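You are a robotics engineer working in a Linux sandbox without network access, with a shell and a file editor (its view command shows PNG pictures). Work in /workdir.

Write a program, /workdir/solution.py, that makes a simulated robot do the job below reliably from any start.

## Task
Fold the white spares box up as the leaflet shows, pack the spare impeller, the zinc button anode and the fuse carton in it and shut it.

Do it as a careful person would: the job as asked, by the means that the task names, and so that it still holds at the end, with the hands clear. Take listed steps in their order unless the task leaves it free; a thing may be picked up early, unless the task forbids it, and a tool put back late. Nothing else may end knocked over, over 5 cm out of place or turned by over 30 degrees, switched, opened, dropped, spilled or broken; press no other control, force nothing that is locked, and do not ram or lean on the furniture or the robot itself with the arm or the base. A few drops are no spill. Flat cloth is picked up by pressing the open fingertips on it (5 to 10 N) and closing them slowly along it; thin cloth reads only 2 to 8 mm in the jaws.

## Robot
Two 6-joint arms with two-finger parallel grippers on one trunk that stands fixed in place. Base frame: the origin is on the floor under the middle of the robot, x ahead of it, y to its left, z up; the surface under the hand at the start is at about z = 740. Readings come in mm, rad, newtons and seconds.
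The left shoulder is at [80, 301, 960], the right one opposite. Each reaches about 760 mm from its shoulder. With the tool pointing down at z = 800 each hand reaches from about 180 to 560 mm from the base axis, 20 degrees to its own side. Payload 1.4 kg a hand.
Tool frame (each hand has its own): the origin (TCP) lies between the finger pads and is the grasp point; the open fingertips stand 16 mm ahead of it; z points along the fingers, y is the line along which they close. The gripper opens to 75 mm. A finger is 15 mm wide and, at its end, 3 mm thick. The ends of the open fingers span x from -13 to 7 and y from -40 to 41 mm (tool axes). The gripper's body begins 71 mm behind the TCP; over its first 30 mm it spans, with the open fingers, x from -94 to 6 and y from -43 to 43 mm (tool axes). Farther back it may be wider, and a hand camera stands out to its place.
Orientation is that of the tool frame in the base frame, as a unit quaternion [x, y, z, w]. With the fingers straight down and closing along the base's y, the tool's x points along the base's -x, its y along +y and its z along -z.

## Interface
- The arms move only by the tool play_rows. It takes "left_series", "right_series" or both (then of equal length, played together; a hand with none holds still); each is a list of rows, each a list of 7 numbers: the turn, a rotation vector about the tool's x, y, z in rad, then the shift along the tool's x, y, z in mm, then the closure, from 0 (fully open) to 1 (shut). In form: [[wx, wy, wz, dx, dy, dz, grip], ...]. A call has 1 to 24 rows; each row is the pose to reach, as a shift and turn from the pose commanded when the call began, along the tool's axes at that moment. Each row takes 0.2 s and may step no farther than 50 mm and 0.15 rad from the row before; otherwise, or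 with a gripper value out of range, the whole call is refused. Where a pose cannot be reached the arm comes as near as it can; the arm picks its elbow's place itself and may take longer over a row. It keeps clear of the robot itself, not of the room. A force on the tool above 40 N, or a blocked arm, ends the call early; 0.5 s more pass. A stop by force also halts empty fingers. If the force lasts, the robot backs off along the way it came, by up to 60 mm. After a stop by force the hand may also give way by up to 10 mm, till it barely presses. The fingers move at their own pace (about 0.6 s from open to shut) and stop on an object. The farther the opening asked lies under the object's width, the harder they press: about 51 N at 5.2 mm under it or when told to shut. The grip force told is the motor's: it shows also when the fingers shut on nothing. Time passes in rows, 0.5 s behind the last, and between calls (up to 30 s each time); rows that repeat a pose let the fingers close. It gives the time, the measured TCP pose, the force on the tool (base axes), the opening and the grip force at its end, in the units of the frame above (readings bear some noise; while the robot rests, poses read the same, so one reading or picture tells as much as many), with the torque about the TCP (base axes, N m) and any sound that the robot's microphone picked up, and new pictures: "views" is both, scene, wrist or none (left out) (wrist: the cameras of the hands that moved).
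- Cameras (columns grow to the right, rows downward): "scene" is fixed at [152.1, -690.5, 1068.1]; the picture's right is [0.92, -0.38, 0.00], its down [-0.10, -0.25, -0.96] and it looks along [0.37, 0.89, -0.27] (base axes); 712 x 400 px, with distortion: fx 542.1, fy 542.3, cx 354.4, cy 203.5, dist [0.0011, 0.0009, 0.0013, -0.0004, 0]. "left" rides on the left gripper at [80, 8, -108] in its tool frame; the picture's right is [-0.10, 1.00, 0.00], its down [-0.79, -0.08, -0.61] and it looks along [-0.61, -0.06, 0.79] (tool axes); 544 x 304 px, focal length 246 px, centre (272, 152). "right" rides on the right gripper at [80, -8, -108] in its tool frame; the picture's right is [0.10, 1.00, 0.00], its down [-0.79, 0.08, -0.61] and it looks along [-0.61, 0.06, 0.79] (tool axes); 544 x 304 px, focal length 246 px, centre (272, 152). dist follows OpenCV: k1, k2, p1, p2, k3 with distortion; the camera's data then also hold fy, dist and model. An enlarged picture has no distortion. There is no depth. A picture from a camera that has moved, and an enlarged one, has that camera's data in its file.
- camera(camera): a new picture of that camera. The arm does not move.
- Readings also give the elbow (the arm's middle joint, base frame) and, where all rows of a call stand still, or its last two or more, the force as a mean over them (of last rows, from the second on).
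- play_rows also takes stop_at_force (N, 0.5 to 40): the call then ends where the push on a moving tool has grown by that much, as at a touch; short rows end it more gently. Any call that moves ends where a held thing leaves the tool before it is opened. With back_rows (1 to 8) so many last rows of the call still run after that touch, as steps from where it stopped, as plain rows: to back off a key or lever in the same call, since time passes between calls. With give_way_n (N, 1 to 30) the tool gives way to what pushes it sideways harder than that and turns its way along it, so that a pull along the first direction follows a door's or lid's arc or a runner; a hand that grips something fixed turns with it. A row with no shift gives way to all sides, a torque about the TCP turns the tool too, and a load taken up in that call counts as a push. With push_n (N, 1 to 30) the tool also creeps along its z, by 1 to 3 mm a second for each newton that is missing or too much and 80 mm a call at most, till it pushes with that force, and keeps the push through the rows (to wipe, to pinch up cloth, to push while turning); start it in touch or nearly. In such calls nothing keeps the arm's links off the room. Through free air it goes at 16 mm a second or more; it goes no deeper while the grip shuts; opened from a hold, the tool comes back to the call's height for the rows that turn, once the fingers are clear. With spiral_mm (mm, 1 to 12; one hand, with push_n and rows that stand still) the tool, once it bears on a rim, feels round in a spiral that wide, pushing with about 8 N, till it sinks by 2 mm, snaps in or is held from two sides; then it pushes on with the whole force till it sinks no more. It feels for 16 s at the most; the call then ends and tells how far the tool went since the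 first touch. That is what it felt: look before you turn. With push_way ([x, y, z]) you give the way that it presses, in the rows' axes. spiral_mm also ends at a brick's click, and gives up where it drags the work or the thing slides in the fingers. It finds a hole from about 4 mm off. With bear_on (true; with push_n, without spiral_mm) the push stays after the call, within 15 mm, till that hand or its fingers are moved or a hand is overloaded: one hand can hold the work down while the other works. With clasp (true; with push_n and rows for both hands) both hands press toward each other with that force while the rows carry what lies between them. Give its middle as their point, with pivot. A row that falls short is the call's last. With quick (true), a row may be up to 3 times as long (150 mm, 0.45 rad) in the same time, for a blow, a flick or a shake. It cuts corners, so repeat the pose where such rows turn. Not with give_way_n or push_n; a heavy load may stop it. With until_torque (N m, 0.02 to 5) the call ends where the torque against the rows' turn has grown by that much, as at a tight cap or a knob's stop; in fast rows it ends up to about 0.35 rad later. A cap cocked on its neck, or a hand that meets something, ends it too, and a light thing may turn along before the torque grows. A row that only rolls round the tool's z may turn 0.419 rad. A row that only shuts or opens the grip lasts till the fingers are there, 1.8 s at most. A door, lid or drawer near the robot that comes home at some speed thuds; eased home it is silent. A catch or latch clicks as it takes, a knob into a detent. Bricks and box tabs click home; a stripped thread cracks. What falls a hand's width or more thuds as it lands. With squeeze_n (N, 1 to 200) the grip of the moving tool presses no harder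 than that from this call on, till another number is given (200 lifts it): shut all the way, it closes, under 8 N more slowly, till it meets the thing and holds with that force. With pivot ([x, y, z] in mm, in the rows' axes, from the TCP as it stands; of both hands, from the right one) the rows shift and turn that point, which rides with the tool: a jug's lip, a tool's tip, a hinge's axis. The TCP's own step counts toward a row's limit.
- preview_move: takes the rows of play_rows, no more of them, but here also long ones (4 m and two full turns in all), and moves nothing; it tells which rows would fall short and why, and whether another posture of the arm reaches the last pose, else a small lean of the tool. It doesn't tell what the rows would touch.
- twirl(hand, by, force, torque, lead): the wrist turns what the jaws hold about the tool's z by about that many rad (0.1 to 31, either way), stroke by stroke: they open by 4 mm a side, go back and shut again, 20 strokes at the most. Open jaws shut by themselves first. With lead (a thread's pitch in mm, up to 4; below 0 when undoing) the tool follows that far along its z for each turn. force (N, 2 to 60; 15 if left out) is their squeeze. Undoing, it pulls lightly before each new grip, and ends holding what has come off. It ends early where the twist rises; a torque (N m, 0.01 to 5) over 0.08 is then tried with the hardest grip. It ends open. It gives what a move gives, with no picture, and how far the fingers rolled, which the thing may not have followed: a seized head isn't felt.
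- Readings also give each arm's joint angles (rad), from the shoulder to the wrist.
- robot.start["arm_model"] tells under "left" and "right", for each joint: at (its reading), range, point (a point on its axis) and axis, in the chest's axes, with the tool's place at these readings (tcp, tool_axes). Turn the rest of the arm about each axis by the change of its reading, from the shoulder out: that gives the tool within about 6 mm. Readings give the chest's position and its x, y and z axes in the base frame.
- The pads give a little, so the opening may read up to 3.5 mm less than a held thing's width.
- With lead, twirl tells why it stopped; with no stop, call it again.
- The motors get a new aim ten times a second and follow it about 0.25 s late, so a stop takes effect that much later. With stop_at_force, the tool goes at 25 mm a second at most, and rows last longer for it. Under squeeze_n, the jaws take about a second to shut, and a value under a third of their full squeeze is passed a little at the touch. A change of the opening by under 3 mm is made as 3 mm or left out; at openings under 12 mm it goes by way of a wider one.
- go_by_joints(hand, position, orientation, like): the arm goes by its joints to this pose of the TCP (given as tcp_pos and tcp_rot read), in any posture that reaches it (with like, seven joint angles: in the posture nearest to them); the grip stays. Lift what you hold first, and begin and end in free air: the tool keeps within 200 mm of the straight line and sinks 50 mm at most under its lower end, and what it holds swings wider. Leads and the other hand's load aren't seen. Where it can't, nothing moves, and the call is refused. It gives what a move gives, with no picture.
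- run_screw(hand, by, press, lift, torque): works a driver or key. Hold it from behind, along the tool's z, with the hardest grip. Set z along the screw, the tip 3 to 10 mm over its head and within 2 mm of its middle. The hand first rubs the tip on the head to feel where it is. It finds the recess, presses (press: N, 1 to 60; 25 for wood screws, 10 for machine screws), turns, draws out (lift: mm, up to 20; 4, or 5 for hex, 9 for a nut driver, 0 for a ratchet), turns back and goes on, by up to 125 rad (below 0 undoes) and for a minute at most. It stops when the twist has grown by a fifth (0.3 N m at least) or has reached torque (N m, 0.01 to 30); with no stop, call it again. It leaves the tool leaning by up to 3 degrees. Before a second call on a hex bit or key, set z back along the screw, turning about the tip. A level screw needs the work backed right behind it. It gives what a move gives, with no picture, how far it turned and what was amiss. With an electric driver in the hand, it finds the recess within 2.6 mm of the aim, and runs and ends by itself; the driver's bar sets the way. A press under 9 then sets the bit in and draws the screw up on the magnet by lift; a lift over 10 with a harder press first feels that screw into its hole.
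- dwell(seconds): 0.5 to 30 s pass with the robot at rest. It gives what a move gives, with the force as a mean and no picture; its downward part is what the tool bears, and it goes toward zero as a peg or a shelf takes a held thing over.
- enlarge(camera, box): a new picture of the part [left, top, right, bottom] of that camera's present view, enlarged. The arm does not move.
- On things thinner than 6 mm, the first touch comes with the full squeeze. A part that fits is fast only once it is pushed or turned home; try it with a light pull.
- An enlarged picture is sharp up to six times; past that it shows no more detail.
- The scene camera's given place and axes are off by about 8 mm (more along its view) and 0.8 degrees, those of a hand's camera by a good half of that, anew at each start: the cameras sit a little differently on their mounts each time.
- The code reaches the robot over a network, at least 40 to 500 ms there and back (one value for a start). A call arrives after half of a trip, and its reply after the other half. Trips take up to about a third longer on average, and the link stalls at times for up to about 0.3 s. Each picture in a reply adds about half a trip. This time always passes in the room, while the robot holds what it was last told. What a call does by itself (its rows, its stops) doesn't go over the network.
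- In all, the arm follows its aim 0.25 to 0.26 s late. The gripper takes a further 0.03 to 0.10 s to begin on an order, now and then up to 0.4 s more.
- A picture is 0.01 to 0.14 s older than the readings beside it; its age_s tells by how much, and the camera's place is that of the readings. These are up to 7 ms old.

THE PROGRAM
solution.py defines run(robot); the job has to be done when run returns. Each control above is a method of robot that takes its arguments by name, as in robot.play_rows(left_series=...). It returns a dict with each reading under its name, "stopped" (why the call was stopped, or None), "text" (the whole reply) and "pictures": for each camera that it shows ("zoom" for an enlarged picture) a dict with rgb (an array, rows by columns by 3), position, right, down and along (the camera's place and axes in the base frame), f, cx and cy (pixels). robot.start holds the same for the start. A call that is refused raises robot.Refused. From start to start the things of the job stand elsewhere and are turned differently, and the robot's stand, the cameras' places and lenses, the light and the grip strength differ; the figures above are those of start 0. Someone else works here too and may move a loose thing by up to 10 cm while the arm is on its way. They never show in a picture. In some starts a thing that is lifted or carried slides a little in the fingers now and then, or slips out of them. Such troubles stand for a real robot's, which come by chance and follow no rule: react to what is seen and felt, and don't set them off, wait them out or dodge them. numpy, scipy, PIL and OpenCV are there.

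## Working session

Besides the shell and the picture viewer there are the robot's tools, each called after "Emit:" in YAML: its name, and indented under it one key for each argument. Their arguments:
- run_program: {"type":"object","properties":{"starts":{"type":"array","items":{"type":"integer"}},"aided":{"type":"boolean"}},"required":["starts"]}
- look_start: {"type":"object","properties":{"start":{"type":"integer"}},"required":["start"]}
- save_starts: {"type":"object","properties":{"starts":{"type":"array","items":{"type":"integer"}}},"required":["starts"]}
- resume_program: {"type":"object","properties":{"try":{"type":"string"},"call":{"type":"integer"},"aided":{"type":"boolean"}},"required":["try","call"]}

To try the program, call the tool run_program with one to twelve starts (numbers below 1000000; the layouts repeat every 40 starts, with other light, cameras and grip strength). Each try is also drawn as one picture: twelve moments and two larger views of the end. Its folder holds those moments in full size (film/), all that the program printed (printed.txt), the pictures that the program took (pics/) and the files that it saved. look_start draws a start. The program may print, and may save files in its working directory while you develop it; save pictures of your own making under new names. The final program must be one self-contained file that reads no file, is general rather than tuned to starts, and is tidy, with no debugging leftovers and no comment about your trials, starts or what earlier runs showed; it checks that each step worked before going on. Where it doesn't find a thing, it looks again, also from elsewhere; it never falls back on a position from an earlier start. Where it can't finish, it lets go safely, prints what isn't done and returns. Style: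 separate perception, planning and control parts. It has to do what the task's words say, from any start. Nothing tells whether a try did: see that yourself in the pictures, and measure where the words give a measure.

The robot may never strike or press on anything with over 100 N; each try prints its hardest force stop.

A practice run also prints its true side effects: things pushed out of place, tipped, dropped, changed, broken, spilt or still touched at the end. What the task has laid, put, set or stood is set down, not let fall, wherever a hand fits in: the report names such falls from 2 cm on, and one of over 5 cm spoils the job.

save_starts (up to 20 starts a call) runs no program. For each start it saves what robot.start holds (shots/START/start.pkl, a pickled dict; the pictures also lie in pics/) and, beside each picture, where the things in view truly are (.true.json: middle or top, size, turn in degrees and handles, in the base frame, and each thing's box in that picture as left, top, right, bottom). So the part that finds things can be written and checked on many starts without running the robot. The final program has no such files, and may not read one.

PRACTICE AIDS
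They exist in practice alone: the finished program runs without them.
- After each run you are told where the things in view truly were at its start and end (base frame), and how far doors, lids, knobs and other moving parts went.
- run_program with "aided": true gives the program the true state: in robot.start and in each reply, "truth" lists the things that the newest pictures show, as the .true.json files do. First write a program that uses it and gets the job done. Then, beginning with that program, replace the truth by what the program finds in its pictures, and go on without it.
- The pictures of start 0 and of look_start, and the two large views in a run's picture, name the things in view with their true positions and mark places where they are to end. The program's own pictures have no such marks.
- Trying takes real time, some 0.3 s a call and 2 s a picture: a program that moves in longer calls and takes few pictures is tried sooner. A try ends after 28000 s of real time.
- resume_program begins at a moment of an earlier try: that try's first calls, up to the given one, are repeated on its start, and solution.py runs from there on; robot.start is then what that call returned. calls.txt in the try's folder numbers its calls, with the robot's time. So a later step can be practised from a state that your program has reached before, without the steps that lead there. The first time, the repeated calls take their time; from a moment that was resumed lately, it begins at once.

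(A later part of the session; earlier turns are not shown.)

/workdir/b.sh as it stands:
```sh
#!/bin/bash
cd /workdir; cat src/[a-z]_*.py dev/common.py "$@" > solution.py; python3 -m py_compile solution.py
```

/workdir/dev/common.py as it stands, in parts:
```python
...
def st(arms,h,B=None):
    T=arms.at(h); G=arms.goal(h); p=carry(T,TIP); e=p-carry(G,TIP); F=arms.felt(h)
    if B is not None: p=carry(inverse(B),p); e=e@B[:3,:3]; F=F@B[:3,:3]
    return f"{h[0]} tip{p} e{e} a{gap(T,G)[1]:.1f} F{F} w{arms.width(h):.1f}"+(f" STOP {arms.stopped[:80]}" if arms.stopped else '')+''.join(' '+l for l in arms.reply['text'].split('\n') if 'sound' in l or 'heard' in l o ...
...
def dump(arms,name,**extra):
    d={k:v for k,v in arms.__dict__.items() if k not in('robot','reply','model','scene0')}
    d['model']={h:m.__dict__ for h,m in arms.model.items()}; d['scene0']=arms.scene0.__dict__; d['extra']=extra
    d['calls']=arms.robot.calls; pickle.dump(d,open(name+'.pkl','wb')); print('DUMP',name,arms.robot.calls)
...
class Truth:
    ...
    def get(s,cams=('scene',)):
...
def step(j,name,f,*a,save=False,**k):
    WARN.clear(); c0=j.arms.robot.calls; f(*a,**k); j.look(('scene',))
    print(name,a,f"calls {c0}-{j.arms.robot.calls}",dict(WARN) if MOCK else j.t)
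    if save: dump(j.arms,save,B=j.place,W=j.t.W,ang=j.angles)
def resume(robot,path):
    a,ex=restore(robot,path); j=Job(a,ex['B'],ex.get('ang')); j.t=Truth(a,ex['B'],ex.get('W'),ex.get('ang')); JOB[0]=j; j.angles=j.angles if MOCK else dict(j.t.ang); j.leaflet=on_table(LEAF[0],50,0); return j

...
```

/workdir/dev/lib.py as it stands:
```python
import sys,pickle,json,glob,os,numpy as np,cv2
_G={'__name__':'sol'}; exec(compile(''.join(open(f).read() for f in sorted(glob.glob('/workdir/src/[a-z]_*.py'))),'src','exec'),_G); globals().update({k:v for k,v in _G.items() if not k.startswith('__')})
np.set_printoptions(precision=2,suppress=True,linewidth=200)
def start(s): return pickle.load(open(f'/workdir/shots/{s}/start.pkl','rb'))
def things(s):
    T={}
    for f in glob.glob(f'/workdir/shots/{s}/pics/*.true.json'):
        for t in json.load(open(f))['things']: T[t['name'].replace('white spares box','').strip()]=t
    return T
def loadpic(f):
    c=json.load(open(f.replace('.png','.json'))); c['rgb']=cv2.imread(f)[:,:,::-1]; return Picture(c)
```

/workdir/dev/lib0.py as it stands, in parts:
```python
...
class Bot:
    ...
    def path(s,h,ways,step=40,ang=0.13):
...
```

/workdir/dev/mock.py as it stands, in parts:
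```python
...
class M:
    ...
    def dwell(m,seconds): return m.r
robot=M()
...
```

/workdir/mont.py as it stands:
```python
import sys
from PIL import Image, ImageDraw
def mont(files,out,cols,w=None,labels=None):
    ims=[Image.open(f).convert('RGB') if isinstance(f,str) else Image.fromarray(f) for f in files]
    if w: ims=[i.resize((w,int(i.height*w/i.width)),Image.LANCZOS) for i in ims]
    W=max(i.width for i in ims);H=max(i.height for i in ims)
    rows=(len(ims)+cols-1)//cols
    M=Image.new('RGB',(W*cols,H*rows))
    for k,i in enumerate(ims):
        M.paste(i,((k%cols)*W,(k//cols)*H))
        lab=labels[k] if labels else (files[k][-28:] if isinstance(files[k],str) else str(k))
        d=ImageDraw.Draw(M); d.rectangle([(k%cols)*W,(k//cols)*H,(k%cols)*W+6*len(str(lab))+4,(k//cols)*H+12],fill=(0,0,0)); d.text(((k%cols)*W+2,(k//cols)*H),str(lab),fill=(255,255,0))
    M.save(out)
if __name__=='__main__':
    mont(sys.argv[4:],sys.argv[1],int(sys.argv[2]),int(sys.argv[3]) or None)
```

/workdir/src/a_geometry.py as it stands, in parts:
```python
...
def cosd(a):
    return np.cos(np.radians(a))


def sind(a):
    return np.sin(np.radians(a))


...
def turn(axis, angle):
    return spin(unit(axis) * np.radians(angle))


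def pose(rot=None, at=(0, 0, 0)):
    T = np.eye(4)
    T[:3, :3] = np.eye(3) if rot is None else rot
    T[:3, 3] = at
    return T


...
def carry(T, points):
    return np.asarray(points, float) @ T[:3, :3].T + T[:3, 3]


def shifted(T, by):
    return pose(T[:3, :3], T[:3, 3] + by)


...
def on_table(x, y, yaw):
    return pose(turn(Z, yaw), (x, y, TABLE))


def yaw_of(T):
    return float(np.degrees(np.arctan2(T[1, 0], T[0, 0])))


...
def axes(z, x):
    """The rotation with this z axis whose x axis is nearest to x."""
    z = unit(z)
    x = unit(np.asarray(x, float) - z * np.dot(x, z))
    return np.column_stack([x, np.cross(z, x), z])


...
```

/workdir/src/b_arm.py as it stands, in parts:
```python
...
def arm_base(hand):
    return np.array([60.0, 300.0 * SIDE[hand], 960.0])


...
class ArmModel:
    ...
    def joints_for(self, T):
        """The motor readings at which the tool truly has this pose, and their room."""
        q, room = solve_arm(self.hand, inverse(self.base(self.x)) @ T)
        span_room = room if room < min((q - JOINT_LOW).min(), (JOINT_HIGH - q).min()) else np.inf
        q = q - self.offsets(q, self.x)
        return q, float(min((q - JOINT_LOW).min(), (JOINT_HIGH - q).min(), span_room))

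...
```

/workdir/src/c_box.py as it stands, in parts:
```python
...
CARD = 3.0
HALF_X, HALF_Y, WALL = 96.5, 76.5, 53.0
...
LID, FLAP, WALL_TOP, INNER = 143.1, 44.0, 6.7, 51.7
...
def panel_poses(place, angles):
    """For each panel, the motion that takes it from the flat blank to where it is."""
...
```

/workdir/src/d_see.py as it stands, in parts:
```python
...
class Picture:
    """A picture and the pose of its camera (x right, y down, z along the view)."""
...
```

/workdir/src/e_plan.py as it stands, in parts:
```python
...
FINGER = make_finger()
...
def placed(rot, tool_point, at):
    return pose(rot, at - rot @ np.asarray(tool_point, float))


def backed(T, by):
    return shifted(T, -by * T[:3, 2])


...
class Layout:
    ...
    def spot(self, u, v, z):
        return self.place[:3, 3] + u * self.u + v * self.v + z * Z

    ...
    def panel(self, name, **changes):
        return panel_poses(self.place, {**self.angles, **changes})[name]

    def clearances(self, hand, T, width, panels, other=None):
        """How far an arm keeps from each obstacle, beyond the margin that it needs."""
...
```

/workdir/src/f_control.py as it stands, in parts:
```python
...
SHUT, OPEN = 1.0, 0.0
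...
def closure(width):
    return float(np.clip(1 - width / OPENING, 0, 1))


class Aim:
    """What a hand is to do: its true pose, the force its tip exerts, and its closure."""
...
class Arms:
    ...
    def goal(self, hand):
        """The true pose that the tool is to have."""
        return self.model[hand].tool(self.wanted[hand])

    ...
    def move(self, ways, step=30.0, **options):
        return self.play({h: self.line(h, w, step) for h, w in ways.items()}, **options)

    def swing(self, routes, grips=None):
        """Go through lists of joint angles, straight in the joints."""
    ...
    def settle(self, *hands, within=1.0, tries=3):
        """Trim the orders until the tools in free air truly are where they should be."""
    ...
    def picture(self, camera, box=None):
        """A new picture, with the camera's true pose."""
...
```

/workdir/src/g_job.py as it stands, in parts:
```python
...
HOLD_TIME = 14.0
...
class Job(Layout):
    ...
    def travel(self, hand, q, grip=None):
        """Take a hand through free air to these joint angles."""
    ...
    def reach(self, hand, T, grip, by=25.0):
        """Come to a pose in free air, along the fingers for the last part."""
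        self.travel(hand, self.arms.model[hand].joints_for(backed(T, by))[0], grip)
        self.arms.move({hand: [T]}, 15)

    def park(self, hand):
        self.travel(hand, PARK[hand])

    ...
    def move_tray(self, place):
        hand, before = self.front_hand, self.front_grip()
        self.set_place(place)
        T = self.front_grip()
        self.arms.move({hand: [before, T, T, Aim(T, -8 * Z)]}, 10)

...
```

View /workdir/runs/040_start35/film/11_838s.png

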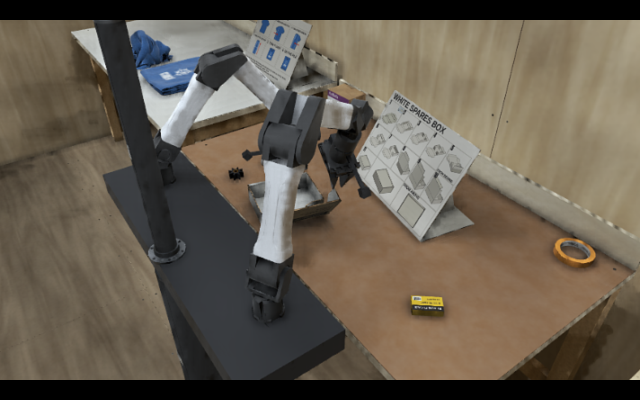

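```bash
cd /workdir && for r in 031 033 034 035; do echo "### $r"; awk '/^def run/,0' runs/${r}_start35/solution.py; cat runs/${r}_start35/printed.txt | cut -c1-150 | head -24; done
```

```text
### 031
def run(robot):
    j=resume(robot,'/workdir/runs/030_start35/over.pkl'); F,L=j.front_hand,j.lid_hand; a=j.arms
    a.move({L:[Aim(a.goal(L),-20*Z)]})
    j.touching=('inner','front','top')
    def over():
        S=lambda vi,z,vo=78,push=NO_PUSH:Aim(placed(j.tilt(-j.u),TIP,j.spot(0,(vi+vo)/2,z)),push,closure(vo-vi))
        a.move({F:[S(38,22),S(38,13)]},5,squeeze_n=200); j.note('low',F)
        a.move({F:[S(50,13)]*3},5); j.note('50',F)
        T=S(64,12).T
        a.move({F:[Aim(T,grip=SHUT)]*6}); j.note('squeeze',F); print(a.reply['left_gripper_force'])
        for f in(5,10,15):
            a.move({F:[Aim(T,f*Z)]*3}); j.note(f,F)
        a.move({F:[Aim(a.at(F),grip=closure(30))]*4}); j.note('open',F)
    step(j,'over',over,save='over')
  low l [ 1.2 58.9 16.3] e[1.4 0.8 3.3] F[-0.2 -0.5 -4.4] w39.7 [357 42 179.1 t0] inner=52 top=91
  50 l [ 1.8 65.5 15.5] e[1.9 1.4 2.5] F[ 0.2 -0.6 -1.7] w27.0 [357 42 179.1 t0] inner=60 top=96
  squeeze l [ 1.7 73.1 17.4] e[1.9 2.  5.4] F[ 0.2 -0.1 -3.1] w8.6 [357 42 179.0 t0] inner=111 top=69
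39.1
  5 l [ 0.9 72.7 17.4] e[1.1 1.6 5.5] F[ 0.3 -0.1  2.1] w8.6 [357 42 179.0 t0] inner=111 top=69
  10 l [ 0.8 72.8 19.3] e[1.  1.7 7.3] F[ 0.3 -0.2  5.9] w8.6 [357 42 179.0 t0] inner=111 top=69
  15 l [ 1.3 72.4 23.5] e[ 1.5  1.3 11.5] F[ 0.4 -0.8  8.4] w8.6 [357 41 179.0 t2] b=2 inner=112 top=68
  open l [ 5.6 67.  31.8] e[ 4.4 -5.5  8.3] F[ 0.2  0.9 -2.1] w29.7 [357 42 179.0 t0] f=86 inner=78 top=65
over () calls 207-222 [357 42 179.0 t0] backE+=87 backE-=87 front=86 frontE+=89 frontE-=89 inner=78 side+=89 side-=89 top=65
DUMP over 222
### 033
def run(robot):
    j=resume(robot,'/workdir/runs/032_start35/over.pkl'); F,L=j.front_hand,j.lid_hand; a=j.arms
    j.touching=('inner','front','top')
    def over():
        a.move({F:[shifted(a.goal(F),60*Z)]},10); j.note('up',F)
        j.let_go_floor(L); j.park(L); j.note('free',F)
        T=placed(j.tilt(j.v),TIP,j.spot(0,71,58))
        j.reach(F,shifted(T,10*Z),SHUT); j.note('above',F)
        for f in(3,8,14,20,26,32):
            a.move({F:[Aim(T,-f*Z)]*3},5); j.note(f,F)
            if f in(14,32): print(a.reply['text'])
        a.move({F:[T,shifted(T,40*Z)]}); j.note('off',F)
    step(j,'over',over,save='over')
  up l [ 0.6 75.  76.4] e[ 0.4  0.8 -0.5] F[-0.   0.1  2.8] w29.7 [357 42 179.0 t0] 
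  free l [ 0.6 75.  76.4] e[ 0.4  0.8 -0.5] F[-0.   0.1  2.8] w29.7 [357 42 179.0 t0] 
  above l [-1.2 71.7 65.4] e[-1.   0.6 -2.6] F[-0.1  0.1 -0.4] w0.0 [357 42 179.0 t0] 
  3 l [-3.1 72.8 57.7] e[-3.   1.7 -0.3] F[ 0.4  0.1 -4.6] w0.0 [357 42 179.0 t0] 
  8 l [-3.7 72.8 56.9] e[-3.5  1.7 -1.1] F[ 0.4  0.2 -9.1] w0.0 [357 42 179.0 t0] 
  14 l [-3.4 73.  56.1] e[-3.2  1.8 -1.9] F[  0.2   0.1 -14.5] w0.0 [357 42 179.0 t0] 
clock: 588.9
left_tcp_pos: [355.4, 119.4, 814.1]
left_tcp_rot: [0.734, 0.68, 0.003, 0.008]
left_wrist_force: [0.3, 1.1, 15.5]
left_mean force: [0.26, -0.08, 15.59]
left_moment: [0.03, 0.04, 0.02]
left_grip_width: 0.0
left_gripper_force: 17.1
left_joint angles: [0.656, 0.52, 0.0, 1.854, 0.752, 1.574, -0.991]
left_elbow: [179.9, 208.0, 1189.1]
right_tcp_pos: [215.2, -497.5, 1046.7]
right_tcp_rot: [0.435, 0.896, -0.053, 0.065]
right_wrist_force: [-0.6, -0.6, 0.0]
right_mean force: [0.34, -0.37, -0.38]
right_moment: [-0.02, -0.01, 0.0]
right_grip_width: 0.0
right_gripper_force: 0.0
right_joint angles: [-0.881, -0.028, 0.0, 1.573, 1.436, 1.611, 0.019]
### 034
def run(robot):
    j=resume(robot,'/workdir/runs/033_start35/over.pkl'); F,L=j.front_hand,j.lid_hand; a=j.arms
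    j.touching=('inner','front','top'); N=('front','top','inner')
    def over():
        j.park(F); j.hold_floor(L,30,41,25)
        S=lambda vi,z,vo=78,push=NO_PUSH:Aim(placed(j.tilt(-j.u),TIP,j.spot(0,(vi+vo)/2,z)),push,closure(vo-vi))
        j.reach(F,S(60,12,92).T,closure(32))
        for f in(2,5,8,11,14,17):
            a.move({F:[S(68,12,100,f*j.v)]*3},5); fine(j,f,F,N)
        a.move({F:[S(68,6,100,15*j.v)]*3},5); fine(j,'down',F,N)
        a.move({F:[S(68,6,100),S(58,8,90)]},5); fine(j,'off',F,N)
    step(j,'over',over,save='over')
  2 [-1.6 86.9 10.5] F[0.3 1.7 1.4] w32.1 g1 [358 43 t0] 89.8 69.7 107.7
  5 [-2.6 88.  10. ] F[0.3 4.6 2. ] w32.4 g3 [358 43 t0] 89.8 69.7 107.7
  8 [-2.5 89.4 10. ] F[0.2 7.4 1.8] w32.7 g4 [358 43 t0] 89.8 69.7 107.8
  11 [-2.5 90.6 10.1] F[ 0.2 10.2  1.7] w32.9 g5 [358 43 t0] 89.8 69.7 108.1
  14 [-3.1 94.  10. ] F[ 0.1 12.6  1.4] w33.2 g5 [358 44 t0] 89.9 70.7 109.4
  17 [ -4.2 100.2  10. ] F[-0.1 14.5  1.4] w33.2 g6 [358 49 t0] 89.9 72.2 107.9
  down [-3.8 99.4  9.3] F[-0.3 12.6 -4.3] w33.2 g6 [358 50 t0] 89.8 75.4 104.9
  off [ 0.8 76.2  6.8] F[-0.4 -0.3  0.4] w32.1 g0 [358 50 t0] 89.6 80.0 99.1
over () calls 252-278 [358 50 179.3 t0] backE+=87 backE-=87 front=90 frontE+=90? frontE-=90? inner=99 side+=89 side-=89 top=80
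DUMP over 278
### 035
def run(robot):
    j=resume(robot,'/workdir/runs/034_start35/over.pkl'); F,L=j.front_hand,j.lid_hand; a=j.arms
    j.touching=('inner','front','top'); N=('front','top','inner')
    def over():
        a.move({F:[shifted(a.goal(F),60*Z)]},10)
        j.let_go_floor(L); j.park(L)
        T=placed(j.tilt(j.v),TIP,j.spot(0,70,57))
        j.reach(F,shifted(T,10*Z),SHUT)
        for f in(3,8,14,20,26,32):
            a.move({F:[Aim(T,-f*Z)]*3},5); fine(j,f,F,N)
        a.move({F:[T,shifted(T,40*Z)]}); fine(j,'off',F,N)
        robot.dwell(seconds=20); fine(j,'later',F,N)
    step(j,'over',over,save='over')
  TEXT 288 heard: click, click
  3 [-3.6 70.3 56.4] F[ 0.4  0.1 -4.7] w0.0 g30 [358 49 t0] 89.5 80.4 98.7
  8 [-4.1 69.8 55.8] F[ 0.4  0.2 -9.4] w0.0 g29 [358 49 t0] 89.6 80.4 98.7
  14 [-4.6 69.9 55.4] F[  0.3   0.2 -15.1] w0.0 g30 [358 49 t0] 89.5 82.0 97.1
  20 [-5. 69. 54.] F[  0.2   0.3 -21. ] w0.0 g30 [358 49 t0] 89.6 86.7 92.5
  26 [-6.2 69.4 52.4] F[ -0.    0.3 -26.2] w0.0 g30 [358 49 t0] 89.6 89.9 89.4
  32 [-8.7 71.6 48.3] F[ -0.6   0.2 -30.2] w0.0 g30 [358 49 t0] 89.6 90.1 89.1
  off [ 0.5 69.6 98.6] F[-0.1 -0.2  0.1] w0.0 g30 [358 49 t0] 89.5 90.2 89.0
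  later [ 0.5 69.6 98.6] F[-0.1 -0.2  0.1] w0.0 g30 [358 49 t0] 89.5 90.2 89.0
over () calls 279-303 [358 49 179.4 t0] backE+=87 backE-=87 front=90 frontE+=90? frontE-=90? inner=89 side+=89 side-=89 top=90
DUMP over 303
```

```bash
cd /workdir && cat >> src/g_job.py <<'EOF'

    def fold_flap(self, top=125.0, slant=22.0):
        arms, hand = self.arms, self.lid_hand
        self.touching = ("flap", "front", "top", "inner")
        back, lid = self.angles["back"], self.angles["lid"]

        def held(angle, rise=None):
            rise = np.interp(angle, [0, 40, 80, 100, 115, 130], [1, 0.96, 0.8, 0.64, 0.5, 0.4]) if rise is None else rise
            P = self.panel("flap", back=back * rise, lid=lid * rise, flap=angle)
            rot = axes(-cosd(slant) * P[:3, 1] + sind(slant) * self.u, -self.u)
            return placed(rot, (0, 0, 6), carry(P, (0, HALF_Y + WALL + LID + 26, CARD / 2)))

        begin = self.angles.get("flap", 0)
        T = held(begin)
        self.reach(hand, backed(T, 25), closure(34), 15)
        arms.move({hand: [T, Aim(T, grip=closure(14)), T, Aim(T, grip=SHUT), T, T]}, 12, squeeze_n=200)
        self.note("pinched", hand)
        for part in np.array_split(np.linspace(begin, top, 13)[1:], 3):
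            arms.move({hand: [held(k) for k in part]}, 10)
            self.note(part[-1], hand)
        arms.robot.dwell(seconds=HOLD_TIME)
        self.note("held", hand)
        rest = 0.62 * (top - 8)
        T = held(rest, 0.9)
        arms.move({hand: [held(k) for k in np.linspace(top, rest, 6)[1:-1]] + [T, Aim(T, grip=closure(26)), T, backed(T, 45)]}, 10)
        self.angles["flap"] = rest
EOF
cat > dev/e11.py <<'EOF'
def run(robot):
    j=resume(robot,'/workdir/runs/040_start35/wings.pkl'); F,L=j.front_hand,j.lid_hand; a=j.arms
    j.touching=('front','top','inner')
    step(j,'move',lambda:j.move_tray(on_table(365,60,180)))
    step(j,'flap',j.fold_flap,save='flap')
EOF
./b.sh dev/e11.py && python3 dev/mock.py 35
```

```text
move () calls 356-357 {}
flap () calls 357-365 {'lid': (-1, 'r', 363, 7), 'wing+': (-1, 'r', 363, 7)}
DUMP flap 365
```

Emit:
resume_program:
  try: "040_start35"
  call: 355
  aided: true

```text
start 35: the program ran to its end; ended at 878 s after 17 calls; force stops 0; side effects: spares box front is still touched; spares box inner is still touched; picture: runs/041_start35/film.png
truly, at the start (base frame, mm): white spares box middle [354.0, 55.0, 741.0], turned -178.0 degrees; spare impeller middle [314.0, 360.0, 751.0], turned 137.0 degrees; white spares box inside top [354.0, 53.0, 743.0], turned -178.0 degrees; zinc button anode middle [408.0, 293.0, 750.0], turned 128.0 degrees; fuse carton middle [422.0, -425.0, 750.0], turned 141.0 degrees; white spares box right back ear middle [234.0, -52.0, 741.0], turned to 0.0 degrees (shut 90.0, open 0.0); white spares box right lid wing middle [248.0, -153.0, 741.0], turned to 0.0 degrees (shut 90.0, open 0.0); white spares box back wall middle [357.0, -48.0, 741.0],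 turned to -0.0 degrees (shut 90.0, open 0.0); white spares box lid middle [361.0, -146.0, 741.0], turned to 0.0 degrees (shut 90.0, open 0.0); white spares box right side middle [231.0, 51.0, 741.0], turned to -0.0 degrees (shut 90.0, open 0.0); white spares box inner wall middle [348.0, 217.0, 741.0], turned to -0.0 degrees (shut 90.0, open 0.0); white spares box wall top middle [349.0, 188.0, 741.0], turned to -0.0 degrees (shut 90.0, open 0.0); white spares box front wall middle [350.0, 158.0, 741.0], turned to -0.0 degrees (shut 90.0, open 0.0); white spares box right front ear middle [227.0, 153.0, 741.0], turned to -0.0 degrees (shut 90.0, open 0.0); white spares box lid flap middle [364.0, -240.0, 741.0], turned to 0.0 degrees (shut 90.0, open 0.0); white spares box left back ear middle [480.0, -43.0, 741.0], turned to 0.0 degrees (shut 90.0, open 0.0)
truly, at the end (base frame, mm): white spares box middle [366.0, 74.0, 741.0], turned -179.0 degrees; spare impeller middle [314.0, 360.0, 751.0], turned 137.0 degrees; white spares box inside top [366.0, 73.0, 743.0], turned -179.0 degrees; zinc button anode middle [443.0, 371.0, 750.0], turned 125.0 degrees; fuse carton middle [422.0, -425.0, 750.0], turned 141.0 degrees; white spares box inner wall middle [365.0, 145.0, 768.0], turned to 91.0 degrees (shut 90.0, open 0.0); white spares box front wall middle [365.0, 151.0, 768.0], turned to 89.8 degrees (shut 90.0, open 0.0); white spares box wall top middle [365.0, 148.0, 795.0], turned to 89.5 degrees (shut 90.0, open 0.0); white spares box lid flap middle [370.0, -154.0, 872.0], turned to 73.7 degrees (shut 90.0, open 0.0); white spares box right side middle [269.0, 73.0, 768.0], turned to 89.2 degrees (shut 90.0, open 0.0); white spares box left side middle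 [463.0, 76.0, 768.0], turned to 89.2 degrees (shut 90.0, open 0.0); white spares box right lid wing middle [277.0, -99.0, 825.0], turned to 88.3 degrees (shut 90.0, open 0.0); white spares box lid middle [369.0, -107.0, 807.0], turned to 15.8 degrees (shut 90.0, open 0.0); white spares box left lid wing middle [462.0, -95.0, 825.0], turned to 88.5 degrees (shut 90.0, open 0.0); white spares box right back ear middle [300.0, -1.0, 768.0], turned to 86.9 degrees (shut 90.0, open 0.0); white spares box left back ear middle [435.0, 1.0, 768.0], turned to 86.9 degrees (shut 90.0, open 0.0)
truly, parts that move: white spares box right back ear turns from 90 (shut) to 0 (open) degrees: 0 at the start, 0 to 87.1 on the way, 86.9 at the end; white spares box right lid wing turns from 90 (shut) to 0 (open) degrees: 0 at the start, 0 to 147.8 on the way, 88.3 at the end; white spares box back wall turns from 90 (shut) to 0 (open) degrees: -0 at the start, -0 to 39.2 on the way, 10 at the end; white spares box lid turns from 90 (shut) to 0 (open) degrees: 0 at the start, 0 to 23.2 on the way, 15.8 at the end; white spares box right side turns from 90 (shut) to 0 (open) degrees: -0 at the start, -0 to 89.3 on the way, 89.2 at the end; white spares box inner wall turns from 90 (shut) to 0 (open) degrees: -0 at the start, -0 to 91 on the way, 91 at the end; white spares box wall top turns from 90 (shut) to 0 (open) degrees: -0 at the start, -0 to 89.7 on the way, 89.5 at the end; white spares box front wall turns from 90 (shut) to 0 (open) degrees: -0 at the start, -0 to 90.1 on the way, 89.8 at the end
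move () calls 356-358 [367 61 -179.9 t0] back=34? backE+=87 backE-=87 flap=-6 front=90 frontE+=90? frontE-=90? inner=91 lid=16 side+=89 side-=89 top=90 wing+=88 wing-=89
  pinched r [  -1.8 -224.3  150.1] e[-5.4 -0.9 -3.2] F[ 0.5 -0.5  4. ] w2.2 [366 61 -180.0 t0] flap=-3
  37.333333333333336 r [   1.4 -214.1  155.2] e[-2.2  2.9  0.9] F[ 1.   0.7 -2. ] w2.2 [367 60 -179.6 t0] flap=34 lid=21
  81.16666666666667 r [   2.9 -224.3  133.2] e[-0.7  0.8  1.4] F[ 1.2 -0.6 -3.6] w2.2 [367 60 -179.3 t0] flap=79 lid=19
  125.0 r [   2.9 -247.5   77.9] e[-0.8 -0.7  0.3] F[ 0.4 -0.1 -1.2] w2.2 [367 60 -179.3 t0] b=10 flap=124 lid=14
  held r [   2.9 -247.5   77.9] e[-0.8 -0.7  0.3] F[ 0.4 -0.1 -1.2] w2.2 [367 60 -179.4 t0] b=10 flap=124 lid=14
flap () calls 358-372 [367 60 -179.7 t0] back=23? backE+=87 backE-=87 flap=74 front=90 frontE+=90? frontE-=90? inner=91 lid=16 side+=89 side-=89 top=90 wing+=88 wing-=88
DUMP flap 372
```

```bash
cd /workdir && cat > dev/t.py <<'EOF'
import sys; sys.path.insert(0,'/workdir/dev')
from lib import *
for s in range(40):
    T=things(s); o=f"{s:2d} box {T['']['centre'][0]:.0f},{T['']['centre'][1]:.0f},{T['']['yaw']:.0f} |"
    for n,h in(('spare impeller','left'),('zinc button anode','left'),('fuse carton','right')):
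        if n in T:
            c=np.array(T[n]['centre']); o+=f" {n[:2]} {c[0]:.0f},{c[1]:.0f} r{np.linalg.norm((c-arm_base(h))[:2]):.0f}"
        else: o+=f" {n[:2]} ?"
    p=Picture(start(s)['pictures']['scene'])
    o+=f" | cam {p.pose[:3,3].round()} f{p.focal[0]:.0f}"+' '+','.join(k for k in T if k not in CEN and k not in('spare impeller','zinc button anode','fuse carton','inside')) if (CEN:=['', 'right back ear','left back ear','right lid wing','left lid wing','back wall','right side','left side','lid','inner wall','wall top','front wall','lid flap','right front ear','left front ear']) else ''
    print(o)
print(things(3)['spare impeller'],things(3)['zinc button anode'],things(3)['fuse carton'])
EOF
python3 dev/t.py
```

```text
 0 box 339,159,-164 | sp 280,553 r335 zi 557,515 r542 fu 620,-159 r577 | cam [ 152. -690. 1068.] f542 
 1 box 437,131,159 | sp 671,283 r611 zi 447,436 r410 fu 308,-288 r248 | cam [ 191.  794. 1372.] f495 
 2 box 411,135,-180 | sp 514,459 r481 zi 379,529 r393 fu 383,-322 r324 | cam [ 151. 1161. 1579.] f542 
 3 box 453,16,28 | sp 489,472 r462 zi 648,288 r588 fu 576,-324 r517 | cam [ 404.  858. 1416.] f393 
 4 box 430,92,176 | sp 457,414 r413 zi 607,432 r563 fu 347,-310 r287 | cam [ 242.  784. 1522.] f524 
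 5 box 418,140,166 | sp 384,403 r340 zi 517,379 r464 fu 569,-293 r509 | cam [ 488. -712. 1364.] f440 
 6 box 348,54,141 | sp 265,420 r238 zi 521,269 r462 fu 259,-348 r205 | cam [-173. 1292. 2034.] f542 
 7 box 331,147,172 | sp 236,454 r234 zi 420,381 r369 fu 283,-278 r224 | cam [  16.  907. 1402.] f464 
 8 box 462,-68,49 | sp 495,400 r446 zi 499,273 r440 fu 568,-474 r537 | cam [ 298.  780. 1374.] f398 
 9 box 391,144,19 | sp 457,510 r449 zi 359,543 r385 fu 440,-245 r384 | cam [ -148. -1121.  1887.] f542 
10 box 376,-18,158 | sp 306,328 r248 zi 419,272 r360 fu 377,-424 r340 | cam [-340. 1196. 1846.] f542 
11 box 363,138,170 | sp 519,429 r477 zi 410,358 r355 fu 384,-401 r339 | cam [ 355. -797. 1464.] f386 
12 box 394,52,178 | sp 368,318 r309 zi 454,359 r398 fu 525,-412 r478 | cam [-645. 1442. 2110.] f542 
13 box 478,161,-152 | sp 532,413 r485 zi 629,386 r575 fu 466,-264 r408 | cam [ 110.  680. 1619.] f344 
14 box 296,214,172 | sp 250,466 r252 zi 430,540 r441 fu 349,-258 r292 | cam [  94.  209. 1833.] f449 
15 box 313,9,-2 | sp 251,411 r221 zi 447,291 r387 fu 347,-368 r295 | cam [ 145. -151. 1809.] f303 
16 box 413,152,-32 | sp 325,523 r346 zi 309,388 r264 fu 310,-167 r283 | cam [-262. 1088. 2162.] f542 
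17 box 470,-36,10 | sp 540,396 r490 zi 323,343 r266 fu 426,-374 r373 | cam [ 219. -666. 1505.] f376 
18 box 362,74,-154 | sp 548,431 r505 zi 349,401 r306 fu 312,-291 r252 | cam [ 181. -602. 1531.] f373 
19 box 328,103,168 | sp 658,338 r599 zi 344,357 r290 fu 332,-306 r272 | cam [ 122.  210. 1780.] f377 
20 box 339,166,178 | sp 489,546 r495 zi 224,421 r204 fu 431,-268 r372 | cam [ 244.  947. 1385.] f532 
21 box 504,66,32 | sp 639,418 r591 zi 415,491 r403 fu 616,-345 r558 | cam [ 319.  789. 1460.] f353 
22 box 470,-96,-12 | sp 378,263 r320 zi 573,279 r513 fu 457,-420 r415 | cam [ 166.  641. 1405.] f542 
23 box 527,37,157 | sp 525,357 r468 zi 721,238 r664 fu 510,-398 r461 | cam [ 321. -798. 1428.] f410 
24 box 506,249,159 | sp 529,576 r544 zi 667,449 r625 fu 597,-87 r578 | cam [ 273. -380. 1466.] f378 
25 box 406,219,-169 | sp 317,478 r313 zi 456,499 r443 fu 408,-232 r355 | cam [ 123.  763. 1517.] f476 
26 box 457,136,-156 | sp 646,432 r601 zi 412,430 r375 fu 348,-158 r321 | cam [ 159. -757. 1720.] f542 
27 box 395,159,172 | sp 533,408 r485 zi 434,401 r387 fu 305,-253 r249 | cam [-504.  978. 2021.] f542 
28 box 290,12,-158 | sp 341,291 r281 zi ? fu 307,-373 r258 | cam [  54. -692. 1413.] f522 
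29 box 294,-216,-55 | sp 310,36 r364 zi 572,-13 r600 fu ? | cam [ 495. 1006. 1130.] f542 
30 box 421,84,-165 | sp 551,377 r497 zi 309,287 r249 fu 573,-365 r517 | cam [  68.   30. 2128.] f542 
31 box 327,205,166 | sp 289,479 r291 zi 372,413 r332 fu 383,-241 r328 | cam [-437.  939. 2114.] f542 
32 box 339,78,-146 | sp 330,428 r299 zi 533,167 r491 fu 398,-443 r367 | cam [ 358. -812. 1479.] f419 
33 box 422,195,176 | sp 339,499 r343 zi 663,465 r625 fu 398,-371 r345 | cam [-321. 1072. 2163.] f542 
34 box 480,103,157 | sp 503,462 r472 zi 541,367 r486 fu 597,-127 r564 | cam [ 334. -411. 1615.] f359 
35 box 354,55,-178 | sp 314,360 r261 zi 408,293 r348 fu 422,-425 r383 | cam [-258. -930. 1661.] f542 
36 box 462,-2,49 | sp 576,391 r524 zi 364,328 r305 fu 590,-257 r532 | cam [ 501. -564. 1519.] f388 
37 box 454,-30,-143 | sp 611,333 r552 zi 618,234 r562 fu 448,-363 r393 | cam [ 126. -993. 1627.] f542 
38 box 479,147,-166 | sp 325,467 r313 zi 538,502 r519 fu 466,-329 r407 | cam [  67. 1130. 1678.] f542 
39 box 453,8,154 | sp 296,331 r238 zi 295,214 r250 fu 413,-381 r362 | cam [ -473. -1076.  1957.] f542 
{'name': 'spare impeller', 'centre': [489.0, 472.0, 751.0], 'size': [51.0, 51.0, 22.0], 'yaw': -115.0, 'tilt': 0, 'foot_top_z': [740.0, 762.0], 'box': [433, 124, 475, 156]} {'name': 'zinc button anode', 'centre': [648.0, 288.0, 750.0], 'size': [48.0, 48.0, 20.0], 'yaw': 3.0, 'tilt': 0, 'foot_top_z': [740.0, 760.0], 'box': [311, 190, 335, 212]} {'name': 'fuse carton', 'centre': [576.0, -324.0, 750.0], 'size': [75.0, 45.0, 20.0], 'yaw': -6.0, 'tilt': 0, 'foot_top_z': [740.0, 760.0], 'box': [0, 148, 27, 185]}
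```

```bash
cd /workdir
cat > dev/e11.py <<'EOF'
def grasp(centre,azimuth,pitch):
    camera=np.array([cosd(azimuth),sind(azimuth),0]); rot=turn(np.cross(Z,camera),pitch)@axes(-Z,camera)
    T=placed(rot,(-3,0,8),centre+12*Z)
    return shifted(T,(centre[2]+4-carry(T,FINGER)[:,2].min())*Z)
def run(robot):
    j=resume(robot,'/workdir/runs/041_start35/flap.pkl'); F,L=j.front_hand,j.lid_hand; a=j.arms
    T=a.goal(F); a.move({F:[T,Aim(T,grip=closure(30)),T,T,shifted(T,70*Z)]},15); j.park(F); j.park(L); j.look()
    W=j.t.W
    items={'fuse carton':(422,-425,141),'spare impeller':(314,360,0),'zinc button anode':(443,371,0)}
    for name,h,w,u,sq in(('fuse carton','right',45,0,12),('spare impeller','left',51,55,20),('zinc button anode','left',48,-55,30)):
        x,y,yaw=items[name]; c=carry(W,[x,y,740]); yaw+=yaw_of(W)
        az=yaw if name=='fuse carton' else 180
        p=0 if name=='fuse carton' else 18 if u>0 else 6
        G=grasp(c,az,p); P=grasp(j.spot(u,-5,CARD),-90 if name=='fuse carton' else 180,p)
        print(name,a.model[h].joints_for(G)[1],a.model[h].joints_for(P)[1],{k:round(v) for k,v in j.clearances(h,P,w+12,panel_poses(j.place,j.angles)).items() if v<5})
        j.reach(h,shifted(G,60*Z),OPEN); a.picture(h); a.move({h:[shifted(G,25*Z)]}); a.settle(h); a.move({h:[G,G]},10); a.picture(h)
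        a.move({h:[Aim(G,grip=SHUT)]*2},squeeze_n=sq); a.move({h:[G]*3}); print(st(a,h),a.reply[h+'_gripper_force'])
        a.move({h:[shifted(G,100*Z)]*3},20); print(st(a,h)); a.picture(h)
        a.swing({h:[a.model[h].joints_for(shifted(P,100*Z))[0]]}); a.move({h:[shifted(P,70*Z)]*2}); a.settle(h); a.picture(h)
        a.move({h:[shifted(P,15*Z),shifted(P,3*Z),Aim(P,-2*Z),Aim(P,-2*Z)]},10); print(st(a,h))
        a.move({h:[Aim(P,grip=closure(w+12)),P,P,shifted(P,100*Z)]},15); a.picture(h); j.park(h); j.look(); print(j.t,[t['centre'] for t in a.robot.truth if t['name']==name])
    dump(a,'packed',B=j.place,W=j.t.W,ang=j.angles)
EOF
./b.sh dev/e11.py && python3 dev/mock.py 35
```

```text
fuse carton 0.8499692892946564 0.300158877293141 {'table': -3, 'floor': -6, 'front': 3, 'top': -2, 'inner': -1}
r tip[ 413.4 -437.7  743.6] e[-0.2  0.3 -0.4] a0.1 F[ 0.1  0.5 -1.9] w0.0 0.1
r tip[ 415.8 -440.   852. ] e[ 2.2 -1.9  8. ] a0.9 F[ 0.2  0.5 -1.8] w0.0
r tip[363.   48.6 736.8] e[ -3.6  -3.3 -10.2] a1.2 F[-0.1  0.3 -0.6] w0.0
[354 41 -178.7 t0] frontE-=90? wing-=88? [[422.0, -425.0, 750.0]]
spare impeller 0.4809347344773838 1.1336854645169083 {'table': -3, 'floor': -6, 'side-': 3}
l tip[317.2 346.2 745.7] e[-0.3 -0.  -0.3] a0.1 F[ 0.7  0.2 -3.4] w0.0 0.1
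l tip[320.8 346.8 852.1] e[3.3 0.6 6.1] a0.9 F[ 0.6  0.2 -2.4] w0.0
l tip[415.4  59.2 742.8] e[-5.6  3.7 -6.1] a1.4 F[ 0.4 -0.1 -1.8] w0.0
[354 41 -178.7 t0] frontE-=90? wing-=88? [[314.0, 360.0, 751.0]]
zinc button anode 0.9752463318038256 1.0539192005647455 {'table': -3, 'floor': -6}
l tip[444.9 355.4 744.6] e[-0.  -0.1 -0. ] a0.1 F[ 0.1 -0.2 -2. ] w0.0 0.1
l tip[447.9 355.9 853.2] e[3.  0.3 8.5] a1.0 F[ 0.2 -0.2 -1.9] w0.0
l tip[307.4  57.7 744.3] e[-1.9  2.7 -3.4] a0.7 F[ 0.  -0.1 -2.6] w0.0
[354 41 -178.7 t0] frontE-=90? wing-=88? [[408.0, 293.0, 750.0]]
DUMP packed 433
```

Emit:
resume_program:
  try: "041_start35"
  call: 372
  aided: true

```text
start 35: the program ran to its end; ended at 994 s after 73 calls; force stops 0; side effects: none; picture: runs/042_start35/film.png
truly, at the start (base frame, mm): white spares box middle [354.0, 55.0, 741.0], turned -178.0 degrees; spare impeller middle [314.0, 360.0, 751.0], turned 137.0 degrees; white spares box inside top [354.0, 53.0, 743.0], turned -178.0 degrees; zinc button anode middle [408.0, 293.0, 750.0], turned 128.0 degrees; fuse carton middle [422.0, -425.0, 750.0], turned 141.0 degrees; white spares box right back ear middle [234.0, -52.0, 741.0], turned to 0.0 degrees (shut 90.0, open 0.0); white spares box right lid wing middle [248.0, -153.0, 741.0], turned to 0.0 degrees (shut 90.0, open 0.0); white spares box back wall middle [357.0, -48.0, 741.0], turned to -0.0 degrees (shut 90.0, open 0.0); white spares box lid middle [361.0, -146.0, 741.0], turned to 0.0 degrees (shut 90.0, open 0.0); white spares box right side middle [231.0, 51.0, 741.0], turned to -0.0 degrees (shut 90.0, open 0.0); white spares box inner wall middle [348.0, 217.0, 741.0], turned to -0.0 degrees (shut 90.0, open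 0.0); white spares box wall top middle [349.0, 188.0, 741.0], turned to -0.0 degrees (shut 90.0, open 0.0); white spares box front wall middle [350.0, 158.0, 741.0], turned to -0.0 degrees (shut 90.0, open 0.0); white spares box right front ear middle [227.0, 153.0, 741.0], turned to -0.0 degrees (shut 90.0, open 0.0); white spares box lid flap middle [364.0, -240.0, 741.0], turned to 0.0 degrees (shut 90.0, open 0.0); white spares box left back ear middle [480.0, -43.0, 741.0], turned to 0.0 degrees (shut 90.0, open 0.0)
truly, at the end (base frame, mm): white spares box middle [330.0, 106.0, 741.0], turned 170.0 degrees; spare impeller middle [382.0, 90.0, 774.0], turned 137.0 degrees; white spares box inside top [330.0, 104.0, 743.0], turned 170.0 degrees; zinc button anode middle [275.0, 112.0, 753.0], turned 125.0 degrees; fuse carton middle [364.0, 67.0, 753.0], turned -90.0 degrees; white spares box lid flap middle [289.0, -118.0, 872.0], turned to 73.5 degrees (shut 90.0, open 0.0); white spares box wall top middle [344.0, 178.0, 795.0], turned to 88.4 degrees (shut 90.0, open 0.0); white spares box front wall middle [344.0, 182.0, 768.0], turned to 89.5 degrees (shut 90.0, open 0.0); white spares box inner wall middle [343.0, 175.0, 769.0], turned to 90.9 degrees (shut 90.0, open 0.0)
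truly, parts that move: white spares box right back ear turns from 90 (shut) to 0 (open) degrees: 0 at the start, 0 to 86.9 on the way, 86.7 at the end; white spares box right lid wing turns from 90 (shut) to 0 (open) degrees: 0 at the start, 0 to 88.3 on the way, 88.2 at the end; white spares box back wall turns from 90 (shut) to 0 (open) degrees: -0 at the start, -0 to 23.3 on the way, 23 at the end; white spares box lid turns from 90 (shut) to 0 (open) degrees: 0 at the start, 0 to 21.1 on the way, 15.9 at the end; white spares box right side turns from 90 (shut) to 0 (open) degrees: -0 at the start, -0 to 89.2 on the way, 89.2 at the end; white spares box inner wall turns from 90 (shut) to 0 (open) degrees: -0 at the start, -0 to 91 on the way, 90.9 at the end; white spares box wall top turns from 90 (shut) to 0 (open) degrees: -0 at the start, -0 to 89.5 on the way, 88.4 at the end; white spares box front wall turns from 90 (shut) to 0 (open) degrees: -0 at the start, -0 to 90 on the way, 89.5 at the end
fuse carton 0.8499692892946564 0.3046325919485855 {'table': -3, 'floor': -6, 'front': 4, 'top': -1, 'inner': -1}
r tip[ 411.  -439.3  742.6] e[-2.5 -1.2 -1.4] a0.7 F[ 0.4  0.8 -1.6] w44.8 13.2
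r tip[ 415.7 -438.7  847.7] e[ 2.1 -0.6  3.7] a0.7 F[ 0.6  0.4 -0.9] w44.8
r tip[365.1  46.7 743.9] e[-1.4 -4.7 -3.1] a0.7 F[-0.5  0.3 -1.4] w44.8
[331 92 168.9 t0] back=24? backE+=87? backE-=87? flap=74 front=90 frontE+=90? frontE-=90? inner=91 lid=15? side+=89? side-=89? top=88 wing+=88? wing-=88? [[363.0, 67.0, 753.0]]
spare impeller 0.4809347344773838 1.0841619104097884 {'table': -3, 'floor': -6, 'side-': -3}
l tip[319.2 347.  745.6] e[ 1.7  0.8 -0.3] a0.7 F[ 0.3  0.  -2.4] w48.6 17.3
l tip[318.  346.4 848.6] e[0.5 0.3 2.6] a0.6 F[-0.  -0.1  0.5] w48.6
l tip[382.6  77.5 765.7] e[-0.8  0.4 16.8] a0.7 F[  4.2  -1.8 -15.6] w48.6
[331 92 168.8 t0] back=23? backE+=87? backE-=87? flap=74 front=90 frontE+=90? frontE-=90? inner=91 lid=16? side+=89? side-=89? top=88 wing+=88? wing-=88? [[382.0, 90.0, 774.0]]
zinc button anode 0.9752463318038256 0.8187892186677743 {'beam': -21, 'table': -3, 'floor': -6}
l tip[444.3 356.  740.9] e[-0.6  0.4 -3.7] a0.2 F[-0.2 -0.5  0.1] w46.7 31.2
l tip[443.9 355.  841.4] e[-1.  -0.5 -3.3] a0.4 F[-0.1 -0.5  3.5] w46.7
l tip[274.5  98.5 748.5] e[0.6 0.4 0.8] a0.6 F[-0.2 -0.1 -4.7] w46.7
[331 92 168.8 t0] back=22? backE+=87? backE-=87? flap=74 front=90 frontE+=90? frontE-=90? inner=91 lid=18? side+=89? side-=89? top=88 wing+=88? wing-=88? [[275.0, 112.0, 753.0]]
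DUMP packed 445
```

```bash
cd /workdir && ls runs/042_start35/pics | grep png | tr '\n' ' '; python3 mont.py pics/m1.png 3 544 $(ls runs/042_start35/pics/*_left.png runs/042_start35/pics/*_right.png | sort | head -15)
```

```text
436_scene.png 437_scene.png 441_scene.png 444_right.png 450_right.png 454_right.png 460_right.png 463_right.png 466_scene.png 469_left.png 475_left.png 479_left.png 482_left.png 485_left.png 487_scene.png 490_left.png 494_left.png 498_left.png 504_left.png 507_left.png 509_scene.png 
```

View /workdir/pics/m1.png

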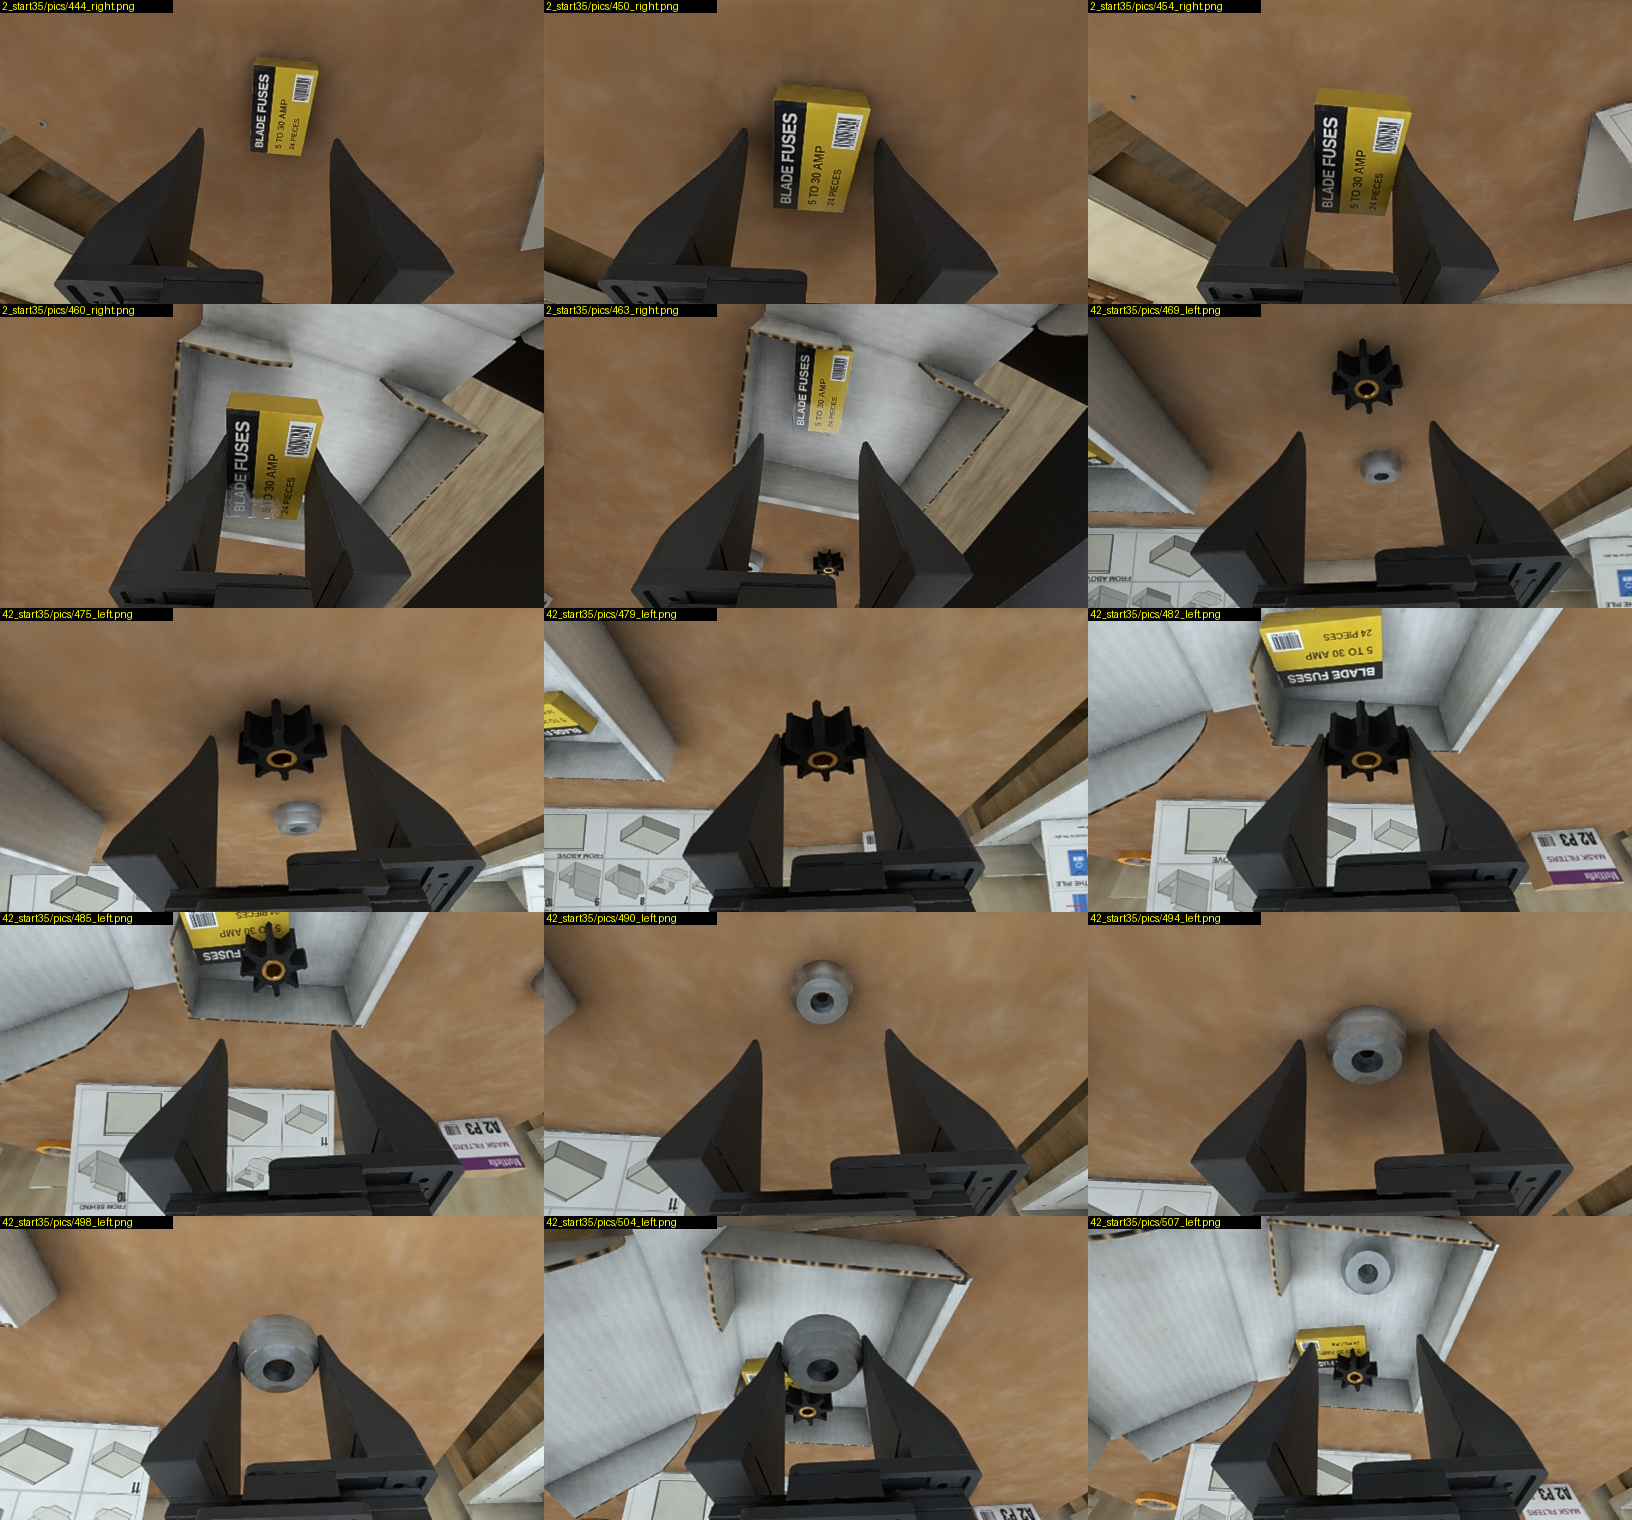

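```bash
cd /workdir && python3 - <<'EOF'
s=open('dev/e11.py').read()
s=s.replace("a.swing({h:[a.model[h].joints_for(shifted(P,100*Z))[0]]});","a.move({h:[shifted(G,170*Z)]}); j.travel(h,a.model[h].joints_for(shifted(P,160*Z))[0]);").replace("a.picture(h)","None")
open('dev/e11.py','w').write(s)
EOF
./b.sh dev/e11.py && python3 dev/mock.py 35 | tail -3
```

```text
l tip[307.4  57.7 744.3] e[-1.9  2.7 -3.4] a0.7 F[ 0.  -0.1 -2.6] w0.0
[354 41 -178.7 t0] frontE-=90? wing-=88? [[408.0, 293.0, 750.0]]
DUMP packed 420
```

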